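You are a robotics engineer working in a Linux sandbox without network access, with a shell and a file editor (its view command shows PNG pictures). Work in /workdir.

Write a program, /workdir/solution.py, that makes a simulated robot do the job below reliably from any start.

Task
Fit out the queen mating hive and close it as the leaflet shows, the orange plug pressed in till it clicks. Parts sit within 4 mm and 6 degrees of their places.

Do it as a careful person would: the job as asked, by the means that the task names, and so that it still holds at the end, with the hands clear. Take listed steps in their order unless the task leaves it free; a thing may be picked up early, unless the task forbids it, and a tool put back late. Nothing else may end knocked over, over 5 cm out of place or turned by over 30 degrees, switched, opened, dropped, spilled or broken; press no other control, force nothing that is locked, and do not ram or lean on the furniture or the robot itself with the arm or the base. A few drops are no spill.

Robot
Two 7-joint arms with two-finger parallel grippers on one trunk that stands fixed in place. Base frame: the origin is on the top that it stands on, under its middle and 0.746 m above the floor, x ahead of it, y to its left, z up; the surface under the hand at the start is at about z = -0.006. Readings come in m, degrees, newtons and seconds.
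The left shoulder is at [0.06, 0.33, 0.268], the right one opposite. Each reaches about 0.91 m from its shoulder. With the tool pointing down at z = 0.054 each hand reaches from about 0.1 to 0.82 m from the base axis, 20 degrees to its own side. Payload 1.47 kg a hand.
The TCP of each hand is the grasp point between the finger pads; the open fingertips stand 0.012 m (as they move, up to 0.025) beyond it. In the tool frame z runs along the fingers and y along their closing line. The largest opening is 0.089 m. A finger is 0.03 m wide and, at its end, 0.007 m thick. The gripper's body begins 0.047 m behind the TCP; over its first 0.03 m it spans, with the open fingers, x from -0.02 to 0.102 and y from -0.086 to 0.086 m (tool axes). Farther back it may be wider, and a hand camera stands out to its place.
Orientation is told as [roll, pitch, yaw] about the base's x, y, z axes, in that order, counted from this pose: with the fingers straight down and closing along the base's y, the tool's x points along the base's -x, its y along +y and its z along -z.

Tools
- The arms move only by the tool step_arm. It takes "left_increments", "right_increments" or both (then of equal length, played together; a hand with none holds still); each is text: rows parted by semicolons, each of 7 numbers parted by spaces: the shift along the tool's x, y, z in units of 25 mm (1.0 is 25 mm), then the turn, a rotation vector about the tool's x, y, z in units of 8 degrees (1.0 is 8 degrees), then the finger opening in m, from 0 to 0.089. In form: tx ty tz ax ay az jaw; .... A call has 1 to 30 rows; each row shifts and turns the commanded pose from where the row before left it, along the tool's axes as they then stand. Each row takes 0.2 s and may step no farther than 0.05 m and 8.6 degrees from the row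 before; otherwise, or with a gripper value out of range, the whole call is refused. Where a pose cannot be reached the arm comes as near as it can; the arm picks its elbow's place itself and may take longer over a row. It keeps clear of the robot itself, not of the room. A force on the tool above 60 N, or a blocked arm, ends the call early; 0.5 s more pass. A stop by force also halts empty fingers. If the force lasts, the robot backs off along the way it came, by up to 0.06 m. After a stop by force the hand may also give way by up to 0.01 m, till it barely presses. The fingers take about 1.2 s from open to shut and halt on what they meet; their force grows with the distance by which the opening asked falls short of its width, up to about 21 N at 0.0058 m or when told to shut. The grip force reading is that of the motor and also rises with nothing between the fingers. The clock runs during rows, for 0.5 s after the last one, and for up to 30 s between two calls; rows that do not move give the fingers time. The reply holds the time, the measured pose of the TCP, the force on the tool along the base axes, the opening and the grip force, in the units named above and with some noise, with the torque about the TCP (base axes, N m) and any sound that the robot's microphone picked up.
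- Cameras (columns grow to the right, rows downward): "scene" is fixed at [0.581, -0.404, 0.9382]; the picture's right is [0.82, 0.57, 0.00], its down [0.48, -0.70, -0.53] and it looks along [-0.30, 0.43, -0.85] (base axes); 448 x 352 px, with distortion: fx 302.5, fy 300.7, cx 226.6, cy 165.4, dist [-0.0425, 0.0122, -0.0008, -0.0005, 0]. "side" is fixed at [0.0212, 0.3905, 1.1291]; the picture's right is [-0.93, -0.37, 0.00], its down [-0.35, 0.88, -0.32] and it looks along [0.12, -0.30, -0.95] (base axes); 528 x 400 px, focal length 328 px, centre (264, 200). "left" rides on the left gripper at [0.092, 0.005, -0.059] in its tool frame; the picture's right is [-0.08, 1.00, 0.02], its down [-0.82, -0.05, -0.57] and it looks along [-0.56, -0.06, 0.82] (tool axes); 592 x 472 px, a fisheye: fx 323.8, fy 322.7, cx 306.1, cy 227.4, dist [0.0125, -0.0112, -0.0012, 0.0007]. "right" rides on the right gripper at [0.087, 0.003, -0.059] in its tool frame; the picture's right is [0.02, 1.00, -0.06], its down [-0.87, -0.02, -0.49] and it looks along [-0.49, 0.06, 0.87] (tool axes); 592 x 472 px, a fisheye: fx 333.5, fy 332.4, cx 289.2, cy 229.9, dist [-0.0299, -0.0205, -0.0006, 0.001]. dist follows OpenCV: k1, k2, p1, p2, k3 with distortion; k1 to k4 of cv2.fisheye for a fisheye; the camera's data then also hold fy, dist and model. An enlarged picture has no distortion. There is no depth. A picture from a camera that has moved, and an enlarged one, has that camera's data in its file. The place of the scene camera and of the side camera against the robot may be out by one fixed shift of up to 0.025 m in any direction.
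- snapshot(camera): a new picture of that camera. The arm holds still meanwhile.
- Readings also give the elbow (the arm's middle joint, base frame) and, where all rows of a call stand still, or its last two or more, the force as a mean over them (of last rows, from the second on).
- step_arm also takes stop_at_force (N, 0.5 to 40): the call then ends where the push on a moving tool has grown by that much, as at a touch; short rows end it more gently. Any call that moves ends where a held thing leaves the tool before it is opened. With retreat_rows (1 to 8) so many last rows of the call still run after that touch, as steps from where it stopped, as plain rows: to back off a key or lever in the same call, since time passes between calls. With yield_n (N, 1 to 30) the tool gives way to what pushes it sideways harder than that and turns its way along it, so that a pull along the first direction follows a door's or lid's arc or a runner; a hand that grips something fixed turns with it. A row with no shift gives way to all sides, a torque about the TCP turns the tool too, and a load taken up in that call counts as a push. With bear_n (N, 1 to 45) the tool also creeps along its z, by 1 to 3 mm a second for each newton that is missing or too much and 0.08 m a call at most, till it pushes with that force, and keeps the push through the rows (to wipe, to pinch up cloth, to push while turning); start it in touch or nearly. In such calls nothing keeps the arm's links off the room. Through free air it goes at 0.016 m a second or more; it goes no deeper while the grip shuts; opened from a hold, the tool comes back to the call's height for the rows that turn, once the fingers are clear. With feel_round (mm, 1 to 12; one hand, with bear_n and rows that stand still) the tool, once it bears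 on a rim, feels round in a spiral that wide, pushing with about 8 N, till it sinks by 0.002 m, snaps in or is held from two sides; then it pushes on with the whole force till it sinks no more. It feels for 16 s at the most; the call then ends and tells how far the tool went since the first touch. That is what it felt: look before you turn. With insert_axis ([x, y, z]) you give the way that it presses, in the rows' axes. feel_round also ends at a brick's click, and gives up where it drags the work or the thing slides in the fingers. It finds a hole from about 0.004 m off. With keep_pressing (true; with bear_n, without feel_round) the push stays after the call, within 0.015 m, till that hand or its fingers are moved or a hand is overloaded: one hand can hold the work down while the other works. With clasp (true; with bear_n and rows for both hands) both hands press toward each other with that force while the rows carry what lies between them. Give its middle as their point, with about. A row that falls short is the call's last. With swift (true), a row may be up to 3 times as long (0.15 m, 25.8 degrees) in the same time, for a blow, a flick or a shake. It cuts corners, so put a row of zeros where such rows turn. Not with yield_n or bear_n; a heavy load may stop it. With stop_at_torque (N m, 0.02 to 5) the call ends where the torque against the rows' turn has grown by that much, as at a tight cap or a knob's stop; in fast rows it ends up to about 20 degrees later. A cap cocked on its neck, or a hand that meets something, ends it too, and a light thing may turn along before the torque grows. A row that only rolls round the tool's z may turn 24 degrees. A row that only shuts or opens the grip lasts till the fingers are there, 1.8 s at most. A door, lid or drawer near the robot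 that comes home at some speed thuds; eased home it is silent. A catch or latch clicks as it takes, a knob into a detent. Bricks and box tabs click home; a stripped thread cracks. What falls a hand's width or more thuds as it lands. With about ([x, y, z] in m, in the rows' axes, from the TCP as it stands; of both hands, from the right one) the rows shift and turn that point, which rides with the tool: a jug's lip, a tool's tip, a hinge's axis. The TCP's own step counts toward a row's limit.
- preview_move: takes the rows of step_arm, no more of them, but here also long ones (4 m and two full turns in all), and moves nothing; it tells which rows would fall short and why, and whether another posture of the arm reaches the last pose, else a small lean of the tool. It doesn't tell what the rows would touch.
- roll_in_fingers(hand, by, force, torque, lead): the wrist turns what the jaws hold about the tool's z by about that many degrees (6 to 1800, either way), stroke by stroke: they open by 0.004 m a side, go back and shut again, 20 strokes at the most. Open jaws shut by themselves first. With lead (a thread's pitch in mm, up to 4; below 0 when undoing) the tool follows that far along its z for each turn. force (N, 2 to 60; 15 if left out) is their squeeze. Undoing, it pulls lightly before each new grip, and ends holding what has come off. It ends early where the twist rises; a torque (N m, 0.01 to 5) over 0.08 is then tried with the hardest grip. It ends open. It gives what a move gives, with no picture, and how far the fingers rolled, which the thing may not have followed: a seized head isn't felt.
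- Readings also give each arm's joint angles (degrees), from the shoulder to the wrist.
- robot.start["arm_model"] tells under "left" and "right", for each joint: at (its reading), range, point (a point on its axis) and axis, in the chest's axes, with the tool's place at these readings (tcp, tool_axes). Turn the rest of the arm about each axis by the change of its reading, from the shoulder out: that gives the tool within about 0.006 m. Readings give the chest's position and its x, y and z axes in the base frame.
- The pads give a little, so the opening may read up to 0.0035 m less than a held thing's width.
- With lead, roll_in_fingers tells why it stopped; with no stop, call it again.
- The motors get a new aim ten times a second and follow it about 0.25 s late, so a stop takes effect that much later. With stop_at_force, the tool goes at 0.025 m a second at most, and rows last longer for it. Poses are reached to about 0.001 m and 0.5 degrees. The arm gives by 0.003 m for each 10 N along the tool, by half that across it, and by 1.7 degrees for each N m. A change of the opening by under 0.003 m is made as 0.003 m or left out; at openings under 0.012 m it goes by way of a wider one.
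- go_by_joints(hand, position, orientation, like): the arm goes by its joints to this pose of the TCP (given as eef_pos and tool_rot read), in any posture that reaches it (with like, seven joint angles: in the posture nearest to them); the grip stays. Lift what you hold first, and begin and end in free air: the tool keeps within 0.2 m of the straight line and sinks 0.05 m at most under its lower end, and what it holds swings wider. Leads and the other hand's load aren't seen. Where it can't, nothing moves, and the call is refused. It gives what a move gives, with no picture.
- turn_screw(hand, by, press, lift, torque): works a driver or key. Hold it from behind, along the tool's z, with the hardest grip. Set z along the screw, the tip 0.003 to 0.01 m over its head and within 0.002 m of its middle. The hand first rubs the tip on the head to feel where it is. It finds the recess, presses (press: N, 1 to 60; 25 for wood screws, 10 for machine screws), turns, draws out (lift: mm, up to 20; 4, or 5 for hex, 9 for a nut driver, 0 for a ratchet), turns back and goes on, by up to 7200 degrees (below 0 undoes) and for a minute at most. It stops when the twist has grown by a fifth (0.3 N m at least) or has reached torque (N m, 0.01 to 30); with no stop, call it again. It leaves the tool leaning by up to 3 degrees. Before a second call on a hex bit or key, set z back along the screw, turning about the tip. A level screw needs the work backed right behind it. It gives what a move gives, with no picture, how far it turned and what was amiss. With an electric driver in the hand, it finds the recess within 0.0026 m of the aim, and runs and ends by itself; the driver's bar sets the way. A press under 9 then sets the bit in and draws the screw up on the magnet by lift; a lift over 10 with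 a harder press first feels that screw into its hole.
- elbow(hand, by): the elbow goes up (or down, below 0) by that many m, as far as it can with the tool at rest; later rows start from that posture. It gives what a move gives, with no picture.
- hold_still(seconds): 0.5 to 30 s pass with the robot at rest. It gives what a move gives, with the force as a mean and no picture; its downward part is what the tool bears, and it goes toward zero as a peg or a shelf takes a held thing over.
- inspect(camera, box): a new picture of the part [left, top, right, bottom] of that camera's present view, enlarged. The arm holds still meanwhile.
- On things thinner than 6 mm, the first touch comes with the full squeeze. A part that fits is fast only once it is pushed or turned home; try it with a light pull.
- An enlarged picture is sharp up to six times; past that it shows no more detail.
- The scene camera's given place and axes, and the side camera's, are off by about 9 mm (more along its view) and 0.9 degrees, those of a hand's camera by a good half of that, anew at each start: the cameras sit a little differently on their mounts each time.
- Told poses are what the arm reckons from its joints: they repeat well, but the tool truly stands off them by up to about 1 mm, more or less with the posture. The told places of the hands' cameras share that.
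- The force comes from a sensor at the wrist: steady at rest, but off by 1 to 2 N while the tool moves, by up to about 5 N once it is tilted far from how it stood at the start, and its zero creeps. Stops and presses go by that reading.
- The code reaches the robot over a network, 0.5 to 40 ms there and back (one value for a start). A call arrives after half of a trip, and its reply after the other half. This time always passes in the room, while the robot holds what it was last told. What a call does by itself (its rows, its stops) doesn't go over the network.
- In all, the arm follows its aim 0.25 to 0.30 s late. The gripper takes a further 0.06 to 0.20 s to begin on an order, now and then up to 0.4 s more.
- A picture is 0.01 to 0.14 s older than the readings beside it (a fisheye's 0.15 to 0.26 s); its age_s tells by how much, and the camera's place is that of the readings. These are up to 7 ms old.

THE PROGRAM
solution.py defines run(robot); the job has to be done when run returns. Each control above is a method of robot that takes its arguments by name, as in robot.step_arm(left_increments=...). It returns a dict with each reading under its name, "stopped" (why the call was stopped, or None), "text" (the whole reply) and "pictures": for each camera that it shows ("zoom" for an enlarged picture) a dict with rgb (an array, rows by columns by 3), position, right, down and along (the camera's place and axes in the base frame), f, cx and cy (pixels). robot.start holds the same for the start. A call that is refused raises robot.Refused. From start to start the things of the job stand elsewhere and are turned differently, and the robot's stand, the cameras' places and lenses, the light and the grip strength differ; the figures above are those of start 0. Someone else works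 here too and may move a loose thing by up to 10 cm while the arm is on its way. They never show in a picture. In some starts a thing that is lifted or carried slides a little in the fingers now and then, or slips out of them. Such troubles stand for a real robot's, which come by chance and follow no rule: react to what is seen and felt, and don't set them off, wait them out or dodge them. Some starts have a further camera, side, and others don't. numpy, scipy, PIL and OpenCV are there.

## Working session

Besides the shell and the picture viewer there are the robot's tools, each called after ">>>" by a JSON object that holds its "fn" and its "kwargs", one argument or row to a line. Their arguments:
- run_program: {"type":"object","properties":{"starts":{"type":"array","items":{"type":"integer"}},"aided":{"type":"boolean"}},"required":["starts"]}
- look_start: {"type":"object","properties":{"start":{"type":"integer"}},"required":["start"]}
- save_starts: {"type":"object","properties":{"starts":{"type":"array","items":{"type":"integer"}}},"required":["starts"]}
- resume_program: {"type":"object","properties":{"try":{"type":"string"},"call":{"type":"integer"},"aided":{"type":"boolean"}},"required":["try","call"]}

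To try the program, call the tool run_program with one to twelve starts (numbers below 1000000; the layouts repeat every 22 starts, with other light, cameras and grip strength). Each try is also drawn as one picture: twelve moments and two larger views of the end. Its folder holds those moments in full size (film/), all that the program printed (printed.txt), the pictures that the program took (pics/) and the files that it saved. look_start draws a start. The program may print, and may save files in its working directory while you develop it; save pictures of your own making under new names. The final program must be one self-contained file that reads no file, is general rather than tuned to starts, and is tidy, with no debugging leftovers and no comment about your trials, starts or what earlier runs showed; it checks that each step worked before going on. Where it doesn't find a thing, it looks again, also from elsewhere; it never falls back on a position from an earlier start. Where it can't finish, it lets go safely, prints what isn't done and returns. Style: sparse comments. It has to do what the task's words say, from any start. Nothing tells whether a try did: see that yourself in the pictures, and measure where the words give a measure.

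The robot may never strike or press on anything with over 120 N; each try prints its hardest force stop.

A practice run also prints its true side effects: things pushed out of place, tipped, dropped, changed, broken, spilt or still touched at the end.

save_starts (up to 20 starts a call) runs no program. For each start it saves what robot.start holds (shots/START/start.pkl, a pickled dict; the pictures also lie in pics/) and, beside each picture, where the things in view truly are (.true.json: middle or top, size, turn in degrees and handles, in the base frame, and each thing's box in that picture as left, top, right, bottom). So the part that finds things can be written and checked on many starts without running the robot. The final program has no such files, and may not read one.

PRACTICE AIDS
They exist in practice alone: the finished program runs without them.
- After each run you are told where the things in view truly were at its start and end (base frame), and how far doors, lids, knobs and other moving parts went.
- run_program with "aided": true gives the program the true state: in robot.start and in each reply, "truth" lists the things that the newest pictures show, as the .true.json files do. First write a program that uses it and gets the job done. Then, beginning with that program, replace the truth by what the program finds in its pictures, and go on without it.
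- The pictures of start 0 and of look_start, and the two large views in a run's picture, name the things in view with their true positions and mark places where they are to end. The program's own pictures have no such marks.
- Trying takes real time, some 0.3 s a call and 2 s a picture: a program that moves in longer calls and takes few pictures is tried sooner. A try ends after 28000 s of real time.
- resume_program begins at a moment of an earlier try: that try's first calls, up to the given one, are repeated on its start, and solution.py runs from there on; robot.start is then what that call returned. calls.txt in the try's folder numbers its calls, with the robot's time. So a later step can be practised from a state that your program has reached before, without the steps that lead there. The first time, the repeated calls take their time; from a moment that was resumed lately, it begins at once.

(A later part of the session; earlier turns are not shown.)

```bash
cd /workdir && cat src/c1_view.py src/c2_find.py; cat dev/t_rec.py dev/t_common.py
```

```text
# ---------------------------------------------------------------- pictures

def camera_pose(picture):
    pose = shift(*picture["position"])
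    pose[:3, :3] = np.column_stack([picture["right"], picture["down"], picture["along"]])
    return squared(pose)


class Camera:
    """A hand's camera: where it is told to sit on the tool, and how far off that it truly sits."""

    def __init__(self, picture, tool):
        self.lens = {key: value for key, value in picture.items() if key != "rgb"}
        self.size = np.array(picture["rgb"].shape[1::-1])
        self.mount = inv(tool) @ camera_pose(picture)
        self.pose = np.eye(4)


def project(lens, points):
    if lens.get("model") == "fisheye":
        radius = norm(points[..., :2]) + 1e-12
        angle = np.minimum(np.arctan2(radius, points[..., 2]), 1.4)
        gain = angle * np.polyval([*lens["dist"][::-1], 1], angle ** 2) / radius
    else:
        gain = 1 / np.maximum(points[..., 2], 0.005)
    focal = np.array([lens["f"], lens.get("fy", lens["f"])])
    return points[..., :2] * gain[..., None] * focal + [lens["cx"] - 0.5, lens["cy"] - 0.5]


class View:
    """A picture from a hand's camera; balls are the robot's parts that may be in the way."""

    def __init__(self, camera, picture, balls):
        self.camera, self.lens, self.told = camera, picture, camera_pose(picture)
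        rgb = cv2.GaussianBlur(picture["rgb"].astype(np.float32), (0, 0), 0.7)
        self.tone = rgb + 1.5 * (rgb - rgb.mean(2, keepdims=True))
        self.sight = np.where(ndimage.minimum_filter(rgb.max(2), 7, mode="constant") > 4, 9, 0).astype(np.float32)
        centres = carry(inv(self.pose), balls[:, :3])
        angles = np.linspace(0, 2 * np.pi, 16)[:, None]
        for centre, radius in sorted(zip(centres, balls[:, 3] + 0.004), key=lambda ball: -norm(ball[0])):
            if centre[2] > 0 and norm(centre) > 1.2 * radius:
                across = unit(np.cross(centre, [0, 1, 0])) * radius / np.sqrt(1 - (radius / norm(centre)) ** 2)
                ring = centre + np.cos(angles) * across + np.sin(angles) * np.cross(unit(centre), across)
                cv2.fillConvexPoly(self.sight, project(picture, ring).astype(np.int32), norm(centre) - radius)

    @property
    def pose(self):
        return self.told @ self.camera.pose

    @property
    def eye(self):
        return self.pose[:3, 3]

    def pixels(self, points):
        return project(self.lens, carry(inv(self.pose), points)).astype(np.float32)

    @staticmethod
    def sample(image, pixels):
        rows, columns = (np.clip(pixels[..., 1 - axis], 0, image.shape[axis] - 1).astype(int) for axis in (0, 1))
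        return image[rows, columns]

    def shows(self, points, pixels):
        return self.sample(self.sight, pixels) > norm(points - self.eye)

    def covers(self, thing):
        return self.shows(thing.outline(), self.pixels(thing.outline())).mean() > 0.6

    def without(self, known):
        """The view with the known things' edges left out, and all that is round the leaflet and the arms' feet."""
        view = copy.copy(self)
        view.sight = self.sight.copy()
        for thing in known:
            for pixel in np.rint(self.pixels(thing.edges(self.eye, known)[0])).astype(int).tolist():
                cv2.circle(view.sight, pixel, 25 if thing.shape in VAGUE else 3, 0, -1)
        return view

    def grain(self, blur):
        """The picture's edges, as complex numbers of twice their direction."""
        dy, dx = np.gradient(self.tone, axis=(0, 1)) / (self.tone.mean(2, keepdims=True) + 30)
        double = ((dy - 1j * dx) ** 2).sum(2) * (self.sight > 1)
        return ndimage.gaussian_filter(double / (np.abs(double) + 0.04 ** 2), blur)

    def match(self, grain, points, along):
        """How well edges through these points agree with the grain."""
        pixels = self.pixels(points)
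        step = (self.pixels(points + MM * along) - pixels) @ [1, 1j]
        return (self.sample(grain, pixels).conj() * step ** 2).real / (np.abs(step) ** 2 + 0.1)

    def edges_near(self, thing, others, reach):
        """For each edge point in sight: its normal, the size of a pixel there, and the picture's edges beside it."""
        points, along = thing.edges(self.eye, others)
        pixels, normals = self.pixels(points), np.cross(unit(points - self.eye), along)
        keep = self.shows(points, pixels) & (norm(normals) > 0.3)
        if keep.sum() < 6:
            return None
        points, along, pixels, normals = points[keep], along[keep], pixels[keep], unit(normals[keep])
        along = unit(self.pixels(points + MM * along) - pixels)
        across = along[:, ::-1] * [1, -1]
        size = MM / ((self.pixels(points + MM * normals) - pixels) * across).sum(1)
        count = int(min(reach / np.median(np.abs(size)), 80)) + 5
        steps = np.arange(-count - 0.5, count + 1)
        lines = [cv2.remap(self.tone, (pixels[:, None] + steps[:, None] * across[:, None] + side * along[:, None])
                           .astype(np.float32), None, cv2.INTER_LINEAR, borderMode=cv2.BORDER_REPLICATE)
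                 for side in (-1.5, 0, 1.5)]
        light = lines[1].mean((1, 2))[:, None] + 30
        slope, aslant = norm(np.diff(sum(lines), axis=1)) / 3 / light, (lines[2] - lines[0])
        aslant = norm(aslant[:, 1:-2] + aslant[:, 2:-1]) / 6 / light
        before, here, after = slope[:, :-2], slope[:, 1:-1], slope[:, 2:]
        strength = np.maximum(here - 1.5 * aslant - 0.004, 0) * (here > before) * (here >= after)
        offsets = np.arange(1 - count, count) + (after - before) / np.maximum(4 * here - 2 * before - 2 * after, 1e-6)
        best = np.argsort(-strength, 1)[:, :3 + count // 6]
        strength, offsets = np.take_along_axis(strength, best, 1), np.take_along_axis(offsets, best, 1)
        return points, normals, np.abs(size), offsets * size[:, None], strength / (strength + 0.025)
# ---------------------------------------------------------------- finding things

TABLE_AREA = (-0.06, -0.8), (0.8, 0.8)
ARM_SCATTER = np.diag([0.3, 0.3, 0.3, 0.08, 0.08, 0.08]) ** 2


def nudged(thing, frame, change):
    """The thing shifted (mm) and turned (degrees) in the frame's axes, and stretched (percent) along its own."""
    pose = frame @ shift(*change[:3] * MM) @ turn(*change[3:6]) @ inv(frame) @ thing.pose
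    return Thing(thing.name, thing.shape, pose, thing.scale * (1 + change[6:] / 100))


def evidence(thing, frame, views, others, reach):
    """Per edge point: how a nudge moves it, the size of a pixel, and the offsets and strengths of nearby edges."""
    found = [edges for edges in (view.edges_near(thing, others, reach * MM) for view in views) if edges]
    if not found:
        return None
    points, normals, size = (np.concatenate([edges[i] for edges in found]) for i in range(3))
    most = max(edges[3].shape[1] for edges in found)
    offsets, strength = (np.vstack([np.pad(edges[i], ((0, 0), (0, most - edges[i].shape[1]))) for edges in found])
                         for i in (3, 4))
    push = normals @ frame[:3, :3]
    moves = np.hstack([push, np.radians(np.cross(carry(inv(frame), points) / MM, push)),
                       thing.local(points) * (normals @ thing.pose[:3, :3]) / 100])
    return moves, size / MM, offsets / MM, strength


def best_nudge(moves, size, offsets, strength, spread, reach):
    """A random search for the nudge that lays most points on edges."""
    random = np.random.default_rng(0)
    some = random.permutation(len(moves))[:400]
    slack = np.maximum(size[some], reach / 12)
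    step = np.median(slack) / 2
    grid = np.arange(-reach, reach + step, step)
    table = (strength[some, :, None] * np.exp(-0.5 * ((offsets[some, :, None] - grid) / slack[:, None, None]) ** 2))
    table = table.max(1)
    trials = np.vstack([0 * spread, random.uniform(-1, 1, (1000, 9)) * spread])
    for _ in range(7):
        cells = np.clip(np.rint((trials @ moves[some].T + reach) / step).astype(int), 0, len(grid) - 1)
        best = trials[np.argsort(-table[np.arange(len(some)), cells].sum(1))[:20]]
        noise = random.normal(size=(400, 9)) * random.choice([0, 0.1, 0.1, 0.4], (400, 9))
        trials = np.vstack([best, np.clip(np.repeat(best, 20, 0) + noise * spread, -spread, spread)])
    return best[0]


def support(moves, match, weight):
    """How well the edges bear the thing out, on the whole and on its weakest side: 0 to 1."""
    weight = weight / weight.sum()
    moves = moves / (np.sqrt(weight @ moves ** 2) + 1e-6)
    mean, floor = weight @ match, 0.1 * np.eye(9)
    weakest = linalg.eigvalsh(moves.T * weight * match @ moves + mean * floor, moves.T * weight @ moves + floor)[0]
    return (mean + weakest) / 2 * len(match) / (len(match) + 15)


def fit(thing, views, spread, others=(), frame=None):
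    """Lays the thing on its edges in the views; spread is the largest nudge that it may need."""
    frame = shift(*thing.middle) if frame is None else frame
    spread = np.pad(spread, (0, 9 - len(spread))) + 1e-4
    radius = norm(thing.outline() - frame[:3, 3]).mean() / MM
    reach = spread[:3].max() + radius * (np.radians(spread[3:6].max()) + spread[6:].max() / 200)
    total = np.zeros(9)
    for stage in range(3):
        found = evidence(thing, frame, views, others, reach)
        if found is None:
            return thing.put(thing.pose)
        moves, size, offsets, strength = found
        change = best_nudge(*found, spread, reach) if stage == 0 else np.zeros(9)
        noise = np.hypot(0.6 * size, 0.3)
        for slack in np.linspace(reach / 12, 0, 6):
            misses = offsets - (moves @ change)[:, None]
            match = strength * np.exp(-0.5 * (misses / np.hypot(noise, slack)[:, None]) ** 2)
            miss, match = np.take_along_axis(misses, match.argmax(1)[:, None], 1)[:, 0], match.max(1)
            weighted = moves.T * match / (10 * (noise ** 2 + slack ** 2))
            sureness = weighted @ moves + np.diag(4 / spread ** 2)
            change = change + np.linalg.solve(sureness, weighted @ miss - 4 * (total + change) / spread ** 2)
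        thing, frame, total = nudged(thing, frame, change), frame @ shift(*change[:3] * MM), total + change
        reach = min(reach, 4)
    thing.score, thing.sureness = support(moves, match, 1 / size) * orangeness(views, thing), sureness
    return thing


class Plan:
    """The views laid on level planes and merged, over a patch of the table."""

    def __init__(self, views, low, high, cell):
        if len(views) < 2:
            raise Failed("the cameras do not get a view of the place")
        self.views, self.cell, self.levels = views, cell, {}
        self.grid = np.stack(np.meshgrid(*(np.arange(a, b, cell) for a, b in zip(low[:2], high[:2])), [0]), -1)[:, :, 0]

    def slopes(self, height):
        """For each view: its tone's slopes along y and x on the plane at this height, and how well it sees them."""
        points = self.grid + height * UP
        for view in self.views:
            pixels, steep = view.pixels(points), unit(view.eye - points)[..., 2]
            blur = 0.5 * self.cell * view.lens["f"] / max(view.eye[2] - height, 0.1)
            tone = cv2.remap(cv2.GaussianBlur(view.tone, (0, 0), blur), pixels, None, cv2.INTER_LINEAR)
            yield (np.gradient(tone, axis=(0, 1)) / (tone.mean(2, keepdims=True) + 30),
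                   (view.shows(points, pixels) * steep ** 4)[..., None])

    def edges(self, height):
        """The edges at this height, each as the cosine and sine of twice its direction."""
        level, total, weights = round(height / self.cell), 0, 0.1
        if level not in self.levels:
            for (dy, dx), weight in self.slopes(level * self.cell):
                double = np.stack([(dy ** 2 - dx ** 2).sum(2), -2 * (dx * dy).sum(2)], -1)
                total, weights = total + weight * double / (norm(double)[..., None] + 0.05 ** 2), weights + weight
            self.levels[level] = (total / weights).astype(np.float32)
        return self.levels[level]

    def cloud(self, heights):
        """Points on edges in space: where the views agree, and better than close by."""
        agreement = []
        for height in heights:
            seen = [(np.dstack(slopes), weight > 0) for slopes, weight in self.slopes(height)]
            seen = np.array([shows * slopes / (norm(slopes)[..., None] + 0.03) for slopes, shows in seen])
            agreement.append((norm(seen.sum(0)) ** 2 - (norm(seen) ** 2).sum(0)) / len(seen) / (len(seen) - 1))
        agreement = ndimage.gaussian_filter(np.array(agreement), (0, 1, 1))
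        ridges = (agreement > 0.2) & (agreement > 0.93 * ndimage.maximum_filter(agreement, (9, 3, 3)))
        return (self.grid + heights[:, None, None, None] * UP)[ridges & (agreement == agreement.max(0))]

    def guesses(self, thing, turns):
        """Poses of the thing, slid and turned to where its top edges match, the best first."""
        points, along = thing.edges(thing.middle + [0.001, 0.002, 30])
        points, along = points - thing.middle * [1, 1, 0], along[:, 0] + 1j * along[:, 1]
        layers, left = [], np.abs(along) > 0.9
        while len(layers) < 3 and left.sum() > 0.08 * len(points):
            near = np.abs(points[:, 2] - points[left, 2][::5, None]) < 2 * self.cell
            layers.append(near[(near & left).sum(1).argmax()] & left)
            left = left & ~layers[-1]
        half = int(norm(points[:, :2]).max() / self.cell) + 2
        angles = np.arange(*turns, min(15, 110 / half))
        best, best_angle = np.zeros((2, *self.grid.shape[:2]), np.float32)
        for angle in angles:
            spots = np.rint(carry(turn(z=angle), points) / self.cell).astype(int) + half
            double, response = (along * np.exp(1j * np.radians(angle))) ** 2, 0
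            for layer in layers:
                mask = np.zeros((2 * half + 1, 2 * half + 1, 2), np.float32)
                mask[spots[layer, 1], spots[layer, 0]] = np.column_stack([double.real, double.imag])[layer]
                edges = np.pad(self.edges(np.median(points[layer, 2])), ((half, half), (half, half), (0, 0)))
                response = response + cv2.matchTemplate(edges, mask, cv2.TM_CCORR)
            best_angle[response > best], best = angle, np.maximum(best, response)
        peaks = np.argwhere((best == ndimage.maximum_filter(best, 7)) & (best > 0))
        for row, column in sorted(peaks, key=lambda peak: -best[tuple(peak)])[:300]:
            yield shift(*self.grid[row, column]) @ turn(z=best_angle[row, column]) @ shift(*-thing.middle[:2]) @ thing.pose


def overlap(one, other, depth):
    """Whether two things would be in the same place."""
    return any(a.distance(b.world(b.shape.creases[::4, :3])).min() < -depth
               or max(a.distance(b.middle), b.distance(b.middle)) < 0 for a, b in ((one, other), (other, one)))


def search(plan, thing, others, spread=(5, 5, 0, 0, 0, 5), turns=(-90, 90), count=6, allowed=None, looks=None):
    """Fitted guesses, the best first; by default only such as are clear of the other things."""
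< truncated lines 269-270 >
...overlap(guess, other, 2 * plan.cell) for other in others)

    found, poses = [], plan.guesses(Thing(thing.name, looks or thing.shape, thing.pose, thing.scale), turns)
    for guess in itertools.islice(filter(allowed or clear, map(thing.put, poses)), count):
        views = sorted((view for view in plan.views if view.shows(guess.middle, view.pixels(guess.middle))),
                       key=lambda view: norm(view.eye - guess.middle))
        found.append(fit(guess, views[:4], spread, others))
    return sorted(found, key=lambda thing: -thing.score)


def tumbled(thing, cloud, views):
    """Guesses how the thing lies, the best first: one of its edges is laid along the cloud, then it is jiggled."""
    def axes_round(lines):
        lines = lines * random.choice([-1, 1], (len(lines), 1))
        side = unit(np.cross(lines, random.normal(size=lines.shape)))
        return np.stack([lines, side, np.cross(lines, side)], 1)

    def scores(turns, middles, some):
        return np.concatenate([
            sum(view.match(grain, points[some] @ turns[i:i + 500] + middles[i:i + 500], along[some] @ turns[i:i + 500])
                for view, grain in zip(views, grains)).mean(1) for i in range(0, len(turns), 500)])

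    if len(cloud) < 20:
        return []
    random = np.random.default_rng(0)
    edges = np.unique(np.vstack([thing.shape.edges(eye) for eye in 999 * np.eye(3)[:2]]), axis=0)
    points, along = (edges[:, :3] - thing.local(thing.middle)) * thing.scale * MM, edges[:, 3:]
    around = cloud[spatial.KDTree(cloud).query(cloud, 7)[1]]
    lines = np.linalg.svd(around - around.mean(1, keepdims=True))[2][:, 0]
    i, j = random.integers([[len(cloud)], [len(edges)]], size=(2, 200000))
    turns = axes_round(along[j]).transpose(0, 2, 1) @ axes_round(lines[i])
    middles, tries = cloud[i, None] - points[j, None] @ turns, 1
    for blur, kept in zip(np.linspace(4, 1, 12), np.geomspace(1000, 60, 12).astype(int)):
        grains = [view.grain(blur) for view in views]
        jiggle = random.normal(size=(len(turns), tries, 6)) * np.linspace(0, blur, tries)[:, None]
        turns = np.repeat(turns, tries, 0) @ Rotation.from_rotvec(0.025 * jiggle[..., :3].reshape(-1, 3)).as_matrix()
        middles = np.repeat(middles, tries, 0) + MM * jiggle[..., 3:].reshape(-1, 1, 3)
        score = scores(turns, middles, random.permutation(len(edges))[:30 + 8 * tries]).reshape(-1, tries)
        best = (np.arange(len(score)) * tries + score.argmax(1))[np.argsort(-score.max(1))]
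        kinds = np.rint(np.hstack([middles[best, 0] / 0.02, turns[best, 2], np.abs(turns[best, 0])]))
        best = best[np.sort(np.unique(kinds, axis=0, return_index=True)[1])[:kept]]
        turns, middles, tries = turns[best], middles[best], 12
    return [thing.put(shift(*middle[0]) @ linalg.block_diag(axes.T, 1) @ inv(thing.at(z=thing.shape.height / 2)) @ thing.pose)
            for axes, middle in zip(turns, middles)]


def colour(views, points):
    """The mean shares of red, green and blue at these points."""
    seen = [np.ones((1, 3))]
    for view in views:
        pixels = view.pixels(points)
        seen.append(cv2.remap(view.lens["rgb"], pixels[None], None, cv2.INTER_LINEAR)[0][view.shows(points, pixels)])
    return np.vstack(seen).sum(0) / np.vstack(seen).sum()


def orangeness(views, thing):
    """How much more the edges count for a plug whose head shows the right colour."""
    head = list(itertools.product((-5, 5), (-5, 5), (33, 40)))
    return 0.5 + 4 * colour(views, thing.world(head)) @ [1, -1, 0] if thing.shape is PLUG else 1


def find_box(views):
    plan = Plan(views, *TABLE_AREA, 0.005)
    found = [box for scale in (0.96, 1.01, 1.06)
             for box in search(plan, Thing("box", BOX, shift(z=-0.005), scale), [], (8, 8, 8, 0, 0, 4, 3, 3), count=3)]
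    rim = [(x, y, 124) for x in np.linspace(-115, 115, 20) for y in (-70.5, 70.5)]
    box = max(found, key=lambda box: box.score + colour(views, box.world(rim)) @ [-1, 0, 1])
    return Thing("box", BOX, box.pose, box.scale[:2].mean())


def calibrate(box, views):
    """Finds the box's place and size, and how the cameras truly sit, so that all views of it agree."""
    cameras = list(dict.fromkeys(view.camera for view in views))
    for spread in ((25, 25, 35, 1.5, 1.5, 3), (10, 10, 14, 1.5, 1.5, 2), (3, 3, 4, 1, 1, 1)):
        ways = [[fit(way, [view], spread, frame=way.at(z=110)) for view in views]
                for way in (box, box.put(box.pose @ turn(z=180)))]
        way = int(np.argmax([sum(seen.score for seen in way) for way in ways]))
        start, scale = box.pose @ turn(z=180 * way), box.scale[0]
        sightings = [(view, inv(view.pose) @ seen.at(z=110),
                      np.linalg.inv(np.linalg.cholesky(np.linalg.inv(seen.sureness)[:6, :6] + ARM_SCATTER)))
                     for view, seen in zip(views, ways[way]) if seen.score > 0.3]

        def settle(values):
            for camera, change in zip(cameras, values[5:].reshape(-1, 6)):
                camera.pose = shift(*change[:3] * 6 * MM) @ turn(*change[3:] * 0.7)
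            return Thing("box", BOX, start @ shift(*values[:3] * MM) @ turn(z=values[3]), scale + values[4] / 100)

        def misses(values):
            trial, found = settle(values), [values[5:]]
            for view, seen, weight in sightings:
                miss = inv(view.pose @ shift(*seen[:3, 3] * (trial.scale / scale - 1)) @ seen) @ trial.at(z=110)
                found.append(weight @ [*miss[:3, 3] / MM, *rotvec(miss)])
            return np.concatenate(found)

        solved = optimize.least_squares(misses, np.zeros(5 + 6 * len(cameras)), loss="soft_l1", f_scale=2)
        box = settle(solved.x)
    return box
import traceback, base64, zlib
NAMES = {'box': 'blue hive box', 'frame': 'comb frame', 'float': 'cork float', 'crown board': 'crown board', 'roof': 'hive roof', 'lid': 'narrow feeder lid', 'stand': 'frame stand',
         'plug': 'orange queen cell plug', 'plug block': 'plug block', 'feeder': 'white syrup feeder', 'excluder': 'wire queen excluder'}
SHAPE_NAME = {v: k for k, v in list(globals().items()) if isinstance(v, Shape)}
D = dict(truth=[], views=[], fits=[], n=0, bench=None, calls=None)
LIMIT = 7500; RESUME = None; STOP_AFTER = 99; SKIP = ()
def pack(t): return (t.name, SHAPE_NAME.get(t.shape), t.pose.copy(), t.scale.copy())
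def unpack(p): return Thing(p[0], globals()[p[1]], p[2], p[3])
def fmt(v, d=1): return '[' + ' '.join('%.*f' % (d, x) for x in v) + ']'
def truth_of(t, T=None):
    c = t.world((t.shape.low.min(0) + t.shape.high.max(0)) / 2); T = [u for u in (D['truth'] if T is None else T) if u['name'] == NAMES.get(t.name)]
    return (min(T, key=lambda u: norm(c - u['centre'])) if T else None), c
def err(t, T=None):
    u, c = truth_of(t, T)
    if u is None: return '-'
    return '%s y%.1f t%.0f/%d' % (fmt((c - u['centre']) / MM), (heading(t.pose[:3, 0]) - u['yaw'] + 45) % 90 - 45, lean(t.pose), u['tilt'])
def now(): return '%4.0f #%d' % (D['bench'].arms[0].readings['clock'], D['n'])
_call = Arm.call
def call(self, control, **k):
    if time.time() - D.setdefault('t0', time.time()) > LIMIT or self.readings['clock'] - D.setdefault('c0', self.readings['clock']) > LIMIT: log(now(), 'TIME UP'); raise KeyboardInterrupt
    D['n'] += 1
    if D['calls'] is None: D['calls'] = open('moves.txt', 'w')
    try: r = _call(self, control, **k)
    except Failed as f:
        print(now(), self.side[0], control, 'FAILED', f, file=D['calls'], flush=True); log(now(), 'CALL FAILED', str(f)[:200], *(isinstance(f, Lost) and [self.readings['stopped'], fmt(self.pose[:3, 3] / MM), self.gap] or []))
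        if control == 'go_by_joints' and isinstance(f, NoWay):
            m = inv(self.pose) @ self.links(np.array(k['like']))[3]; D['n'] += 1
            log('   from', fmt(self.joints, 0), 'to', fmt(k['like'], 0), self.robot.preview_move(**{self.side + '_increments': ' '.join('%.5f' % v for v in (*m[:3, 3] / .025, *rotvec(m) / 8, self.jaw))})['text'][35:130])
        raise
    if 'truth' in r and control in ('snapshot', 'inspect'): D['truth'] = r['truth']
    extra = [l for l in r['text'].split('\n') if not l.startswith(('left', 'right', 'clock', 'chest'))]
    print(now(), self.side[0], control, fmt(self.pose[:3, 3] / MM), fmt(self.force), 'gap %.1f' % (self.gap / MM), 'Tz %.2f' % r.get(self.side + '_wrist_torque', [0, 0, 0])[2], 'miss ' + fmt((self.pose - D['target'])[:3, 3] / MM) + '%.1f' % norm(rotvec(inv(self.pose) @ D['target'])) if control == 'step_arm' else '', ' | '.join(extra)[:300], file=D['calls'], flush=True)
    return r
Arm.call = call
def rows(self, target, step, _rows=Arm.rows):
    D['target'] = target; return _rows(self, target, step)
Arm.rows = rows
_look = Arm.look
def look(self, target, radius):
    v = _look(self, target, radius); v.id = len(D['views'])
    D['views'].append(dict(n=D['n'], side=self.side, lens={k: x for k, x in v.lens.items() if k != 'rgb'}, truth=D['truth'], png=cv2.imencode('.jpg', v.lens['rgb'], [1, 97, 7, 0x111111])[1],
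                           rd={k: x for k, x in self.readings.items() if k not in ('pictures', 'truth', 'text', 'arm_model')}))
    return v
Arm.look = look
def track(self, thing, views, spread, frame=None, least=SEEN, _track=Bench.track):
    before = thing.put(thing.pose); D['fits'].append((pack(thing), [v.id for v in views], spread, [pack(o) for o in self.others(thing)], frame, thing.host in self.arms))
    ok = _track(self, thing, views, spread, frame, least); f = np.eye(4) if frame is None else frame
    log(now(), '  track', len(D['fits']) - 1, thing.name, 'held' * (thing.host in self.arms), '%.2f' % D['last'].score, 'd', fmt((D['last'].middle - before.middle) @ f[:3, :3] / MM), fmt(rotvec(D['last'].pose @ inv(before.pose)) @ f[:3, :3]), 'err', err(D['last']), '' if ok else 'NOT SEEN')
    return ok
Bench.track = track
_fit = fit
def fit(*a, **k):
    D['last'] = _fit(*a, **k)
    if D.get('rum') is not None and a[2] is ANYHOW: D['rum'].append(D['last'])
    return D['last']
def rummage(self, thing, spot, host, seat, _r=Bench.rummage):
    n = len(D['views']); t0 = time.process_time(); D.setdefault('rums', []).append((state(self), self.things.index(thing), spot))
    s = _r(self, thing, spot, host, seat)
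    log(now(), 'RUMMAGE', thing.name, s.score > LIKELY, 'views %d-%d' % (n, len(D['views']) - 1), 'top %.2f %s' % (s.score, err(s)), 'at', fmt(s.middle / MM, 0), '%.0fs' % (time.process_time() - t0))
    return s
Bench.rummage = rummage
_plan = plan_move
def plan_move(bench, part, host, seats):
    D.setdefault('plans', []).append((state(bench), bench.things.index(part), seats))
    m = _plan(bench, part, host, seats)
    if not m: log(now(), 'PLAN', len(D['plans']) - 1, 'NONE'); return m
    g = m.start.giver; log(now(), 'PLAN', len(D['plans']) - 1, part.name, 'HANDOVER w%.0f s%.0f' % (g.grip.width / MM, slant(part.pose @ g.grip.pose)) if g else '', m.arm.side, 'to', m.host.name, 'slant %.0f/%.0f drop %.0f cost %.1f' % (slant(part.pose @ m.grip.pose), slant(m.seat @ m.grip.pose), m.drop / MM, m.cost), 'at %s slant %.0f' % (fmt(bench.stand.local(m.start.helper.pose[:3, 3]), 0), slant(m.start.helper.pose)) if m.start.helper else ''); return m
_sl = stand_lift
def stand_lift(bench, arm):
    v = _sl(bench, arm); log(now(), '  lift %.1f score %.2f view %d' % (v / MM, D['last'].score, len(D['views']) - 1), err(D['last'])); return v
_print = print
def print(*a, **k):
    if 'file' not in k: log(now(), 'SAY', *a)
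    else: _print(*a, **k)
def state(b):
    return dict(homes=[t.home for t in b.things], things=[pack(t) for t in b.things], hosts=[b.things.index(t.host) if t.host in b.things else None for t in b.things], furniture=[pack(t) for t in b.furniture], n=D['n'],
                cams=[(a.camera.lens, a.camera.size, a.camera.mount, a.camera.pose) for a in b.arms], model=b.arms[0].robot.start['arm_model'], ground=b.ground)
def restore(robot, S):
    robot.start.update(arm_model=S['model'], pictures={h: dict(c[0], rgb=np.zeros((472, 592, 3), np.uint8)) for h, c in zip(('left', 'right'), S['cams'])})
    b = _Bench(robot); b.things = [unpack(p) for p in S['things']]; b.furniture = [unpack(p) for p in S['furniture']]; D['n'] = S['n']
    for t, h in zip(b.things, S['hosts']): t.host = None if h is None else b.things[h]
    for a, c in zip(b.arms, S['cams']): a.camera.lens, a.camera.size, a.camera.mount, a.camera.pose = c
    if b.things: b.table, b.box, b.stand = b.furniture[0], b.things[0], ([t for t in b.things if t.shape is STAND] + [None])[0]
    b.survey = lambda: None; b.ground = S.get('ground')
    if b.ground is None and b.things: b.ground = cv2.convexHull(np.vstack([a.shoulder for a in b.arms] + [t.outline() for t in b.things])[:, :2].astype(np.float32))
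    return b
_Bench = Bench
def Bench(robot):
    D['bench'] = restore(robot, pickle.loads(zlib.decompress(base64.b64decode(RESUME)))) if RESUME else _Bench(robot); return D['bench']
_fit_part = fit_part
def fit_part(bench, step):
    k = ALL_STEPS.index(step); pickle.dump(state(bench), open('state%d.pkl' % k, 'wb')); log(now(), 'STEP', k, step.name)
    if k == 0:
        T = [u for v in D['views'] for u in v['truth']]; log('scale %.4f level %.1f' % (bench.box.scale[0], bench.level / MM))
        for t in bench.things: log('   found', t.name, '%.2f' % t.score, err(t, T))
    if k >= STOP_AFTER: raise KeyboardInterrupt
    return _fit_part(bench, step)
ALL_STEPS = list(STEPS)
_run = run
def run(robot):
    STEPS[:] = [s for i, s in enumerate(ALL_STEPS) if i not in SKIP]
    try: _run(robot)
    except KeyboardInterrupt: pass
    except Exception: log(traceback.format_exc()); _print('CRASH')
    log(now(), 'END')
    pickle.dump(dict(views=D['views'], fits=D['fits'], rums=D.get('rums'), plans=D.get('plans'), state=state(D['bench'])), open('rec.pkl', 'wb'))
import pickle, time
np.set_printoptions(suppress=True, linewidth=200, precision=2)
_out = [None]
def log(*a):
    if _out[0] is None: _out[0] = open('out.txt', 'w')
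    print(*a, file=_out[0], flush=True)
SHAPES = {'blue hive box': BOX, 'comb frame': FRAME, 'cork float': FLOAT, 'crown board': CROWN, 'hive roof': ROOF, 'narrow feeder lid': LID,
          'orange queen cell plug': PLUG, 'plug block': BLOCK, 'white syrup feeder': FEEDER, 'wire queen excluder': EXCLUDER}
def true_thing(t):
    size = np.array(t['size']) / MM
    pose = shift(*t['centre'][:2], t['foot_top_z'][0]) @ turn(z=t['yaw'])
    if t['name'] == 'frame stand': return Thing(t['name'], STAND, pose, size / [274, 154, 100])
    if t['name'] not in SHAPES:
        y = np.linspace(-size[1] / 2, size[1] / 2, 7)
        return Thing(t['name'], Shape([(-size[0] / 2, size[0] / 2, y[i], y[i + 1], 0, size[2] * (i + 1) / 6, WHITE) for i in range(6)]), pose)
    shape = SHAPES[t['name']]; nominal = shape.high.max(0) - shape.low.min(0); s = size.max() / nominal.max()
    if shape is BOX: pose = pose @ shift(y=0.015 * s)
    return Thing(t['name'], shape, pose, s)
```

```bash
cd /workdir; ls; ls tries 2>/dev/null | tail -5; df -h /workdir | tail -1
```

```text
build.sh
dev
out.txt
pics
runs
shots
solution.py
src
start0
view
/dev/vda        252G  9.1G   73G  12% /
```

```bash
cd /workdir && ls runs | tail -14; ls runs/$(ls runs | tail -1); grep -n "pull" runs/030*/solution.py 2>/dev/null | head -40; cat dev/sub.py dev/e.sh dev/m2.sh dev/r43.py
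```

```text
030_start172
030_start175
031_start176
031_start177
031_start178
031_start181
031_start182
031_start184
031_start187
031_start188
031_start189
031_start191
031_start194
031_start197
calls.txt
film
film.png
moves.txt
out.txt
pics
printed.txt
rec.pkl
solution.py
state0.pkl
state1.pkl
state2.pkl
state3.pkl
runs/030_start154/solution.py:1193:Station = namedtuple("Station", "cost arm pose joints hover helper pull giver", defaults=(None, 0, None))
runs/030_start154/solution.py:1316:    """The station with a helper: the other hand holding the stand down where that allows the hardest pull."""
runs/030_start154/solution.py:1320:    def pull(spot, force=HOLD_DOWN):
runs/030_start154/solution.py:1324:    options = [(2 * (HARDEST_PULL / pull(spot) - 1) + down.cost / 3, pull(spot), down)
runs/030_start154/solution.py:1328:            return start._replace(cost=start.cost + cost, helper=down, pull=allowed)
runs/030_start154/solution.py:1329:    return start._replace(cost=start.cost + 10, pull=pull(0, 0))
runs/030_start154/solution.py:1472:    arm, start, pull, giver = move.arm, move.start, move.start.pull, move.start.giver
runs/030_start154/solution.py:1479:        pull *= min(1, bear_down(bench, start.helper, HOLD_DOWN, 0.024) / HOLD_DOWN)
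runs/030_start154/solution.py:1484:    unladen = pull_free(bench, arm, part, move.grip, pull) if part.pinched else grasp(bench, arm, part, move.grip)
runs/030_start154/solution.py:1519:def pull_free(bench, arm, part, grip, pull):
runs/030_start154/solution.py:1523:        if pull_steadily(bench, arm, np.clip(pull, 2.5, 0.6 * arm.squeeze), unladen):
runs/030_start154/solution.py:1529:def pull_steadily(bench, arm, pull, unladen):
runs/030_start154/solution.py:1530:    """Keeps up an upward pull for one stroke, yielding to twist; tells whether the part came free."""
runs/030_start154/solution.py:1533:    while (depth_in(bench.stand, arm) > 0.012 or last_stroke) and (arm.readings["clock"] - begun) * pull < 5500:
runs/030_start154/solution.py:1535:        if pull + push[2] > 0.7:
runs/030_start154/solution.py:1887:    g = m.start.giver; log(now(), 'PLAN', len(D['plans']) - 1, part.name, 'HANDOVER w%.0f s%.0f' % (g.grip.width / MM, slant(part.pose @ g.grip.pose)) if g else '', m.arm.side, 'to', m.host.name, 'slant %.0f/%.0f drop %.0f cost %.1f' % (slant(part.pose @ m.grip.pose), slant(m.seat @ m.grip.pose), m.drop / MM, m.cost), 'pull %.1f' % m.start.pull if m.start.pull else '', 'at %s slant %.0f' % (fmt(bench.stand.local(m.start.helper.pose[:3, 3]), 0), slant(m.start.helper.pose)) if m.start.helper else ''); return m
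runs/030_start155/solution.py:1193:Station = namedtuple("Station", "cost arm pose joints hover helper pull giver", defaults=(None, 0, None))
runs/030_start155/solution.py:1316:    """The station with a helper: the other hand holding the stand down where that allows the hardest pull."""
runs/030_start155/solution.py:1320:    def pull(spot, force=HOLD_DOWN):
runs/030_start155/solution.py:1324:    options = [(2 * (HARDEST_PULL / pull(spot) - 1) + down.cost / 3, pull(spot), down)
runs/030_start155/solution.py:1328:            return start._replace(cost=start.cost + cost, helper=down, pull=allowed)
runs/030_start155/solution.py:1329:    return start._replace(cost=start.cost + 10, pull=pull(0, 0))
runs/030_start155/solution.py:1472:    arm, start, pull, giver = move.arm, move.start, move.start.pull, move.start.giver
runs/030_start155/solution.py:1479:        pull *= min(1, bear_down(bench, start.helper, HOLD_DOWN, 0.024) / HOLD_DOWN)
runs/030_start155/solution.py:1484:    unladen = pull_free(bench, arm, part, move.grip, pull) if part.pinched else grasp(bench, arm, part, move.grip)
runs/030_start155/solution.py:1519:def pull_free(bench, arm, part, grip, pull):
runs/030_start155/solution.py:1523:        if pull_steadily(bench, arm, np.clip(pull, 2.5, 0.6 * arm.squeeze), unladen):
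runs/030_start155/solution.py:1529:def pull_steadily(bench, arm, pull, unladen):
runs/030_start155/solution.py:1530:    """Keeps up an upward pull for one stroke, yielding to twist; tells whether the part came free."""
runs/030_start155/solution.py:1533:    while (depth_in(bench.stand, arm) > 0.012 or last_stroke) and (arm.readings["clock"] - begun) * pull < 5500:
runs/030_start155/solution.py:1535:        if pull + push[2] > 0.7:
runs/030_start155/solution.py:1887:    g = m.start.giver; log(now(), 'PLAN', len(D['plans']) - 1, part.name, 'HANDOVER w%.0f s%.0f' % (g.grip.width / MM, slant(part.pose @ g.grip.pose)) if g else '', m.arm.side, 'to', m.host.name, 'slant %.0f/%.0f drop %.0f cost %.1f' % (slant(part.pose @ m.grip.pose), slant(m.seat @ m.grip.pose), m.drop / MM, m.cost), 'pull %.1f' % m.start.pull if m.start.pull else '', 'at %s slant %.0f' % (fmt(bench.stand.local(m.start.helper.pose[:3, 3]), 0), slant(m.start.helper.pose)) if m.start.helper else ''); return m
runs/030_start159/solution.py:1193:Station = namedtuple("Station", "cost arm pose joints hover helper pull giver", defaults=(None, 0, None))
runs/030_start159/solution.py:1316:    """The station with a helper: the other hand holding the stand down where that allows the hardest pull."""
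runs/030_start159/solution.py:1320:    def pull(spot, force=HOLD_DOWN):
runs/030_start159/solution.py:1324:    options = [(2 * (HARDEST_PULL / pull(spot) - 1) + down.cost / 3, pull(spot), down)
runs/030_start159/solution.py:1328:            return start._replace(cost=start.cost + cost, helper=down, pull=allowed)
runs/030_start159/solution.py:1329:    return start._replace(cost=start.cost + 10, pull=pull(0, 0))
runs/030_start159/solution.py:1472:    arm, start, pull, giver = move.arm, move.start, move.start.pull, move.start.giver
runs/030_start159/solution.py:1479:        pull *= min(1, bear_down(bench, start.helper, HOLD_DOWN, 0.024) / HOLD_DOWN)
def sub(f,a,b):
    f='/workdir/'+f; s=open(f).read(); assert s.count(a)==1,(f,a,s.count(a)); open(f,'w').write(s.replace(a,b))
def between(f,a,b,new):
    f='/workdir/'+f; s=open(f).read(); assert s.count(a)==1,(f,a,s.count(a)); i=s.index(a); j=s.index(b,i+1) if b else len(s); open(f,'w').write(s[:i]+new+s[j:])
#!/bin/bash
# e.sh run from to [drop pattern] [width]
grep -v "${4:-found\|STEP\|CALL FAILED\|   from}" /workdir/runs/$1/out.txt | awk -v a=$2 -v b=$3 '{n=substr($2,2)+0} n>=a && n<=b' | sed 's/track //; s/^ *[0-9]* //; s/  */ /g; s/-0\.0/0/g; s/\b0\./\./g; s/ at \[\([^]]*\)\] \[[^]]*\] y[^ ]* t[^ ]*/ at \1/' | cut -c1-${5:-130}
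#!/bin/bash
awk -v a=$2 -v b=$3 '{n=substr($2,2)+0} n>=a && n<=b' /workdir/runs/$1/moves.txt | sed 's/step_arm/s/; s/hold_still/h/; s/go_by_joints/J/; s/miss.*\][0-9.]*//; s/stopped in row.*/STOP/; s/ gap//; s/ Tz//; s/[0-9.]* times;.*//; s/  */ /g; s/\(\[[-0-9]*\)\.[0-9] \([-0-9]*\)\.[0-9] /\1 \2 /' | cut -c1-${4:-90}
from rlib import *
import re
for f in sorted(glob.glob('/workdir/runs/031_*/out.txt')):
    r=Rec(f.split('/')[-2]); k=None; out=[]
    for l in open(f):
        if m:=re.search(r'track (\d+) (frame|excluder)',l): k=int(m.group(1))
        if m:=re.search(r'lift (\S+) score (\S+) view (\d+)',l):
            part,_,_,others,_=r.case(k); v=r.view(int(m.group(3))); stand=[o for o in others if o.shape is STAND][0]; others.remove(stand); hand=v.tool[:3,3]
            part.pose=shift(z=hand[2]-.017-part.world((0,0,part.shape.height))[2])@part.pose
            s=fit(stand.put(shift(z=.006)@stand.pose),[v],(12,12,9,4,4,4),others+[part],shift(*hand)); lift=(carry(s.pose@inv(stand.pose),hand)-hand)[2]/MM
            t=fit(stand,[v],(12,12,0,0,0,4),others+[part],shift(*hand)); u,c=truth_of(t,v.truth); u0,c0=truth_of(stand,v.truth)
            out.append('%s>%.0f/%.2f L%.2f e%.0f>%.0f'%(m.group(1),lift,s.score,t.score,norm(c0-u['centre'])/MM,norm(c-u['centre'])/MM) if u else '?')
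    print(f[-11:-8],' | '.join(out),flush=True)
```

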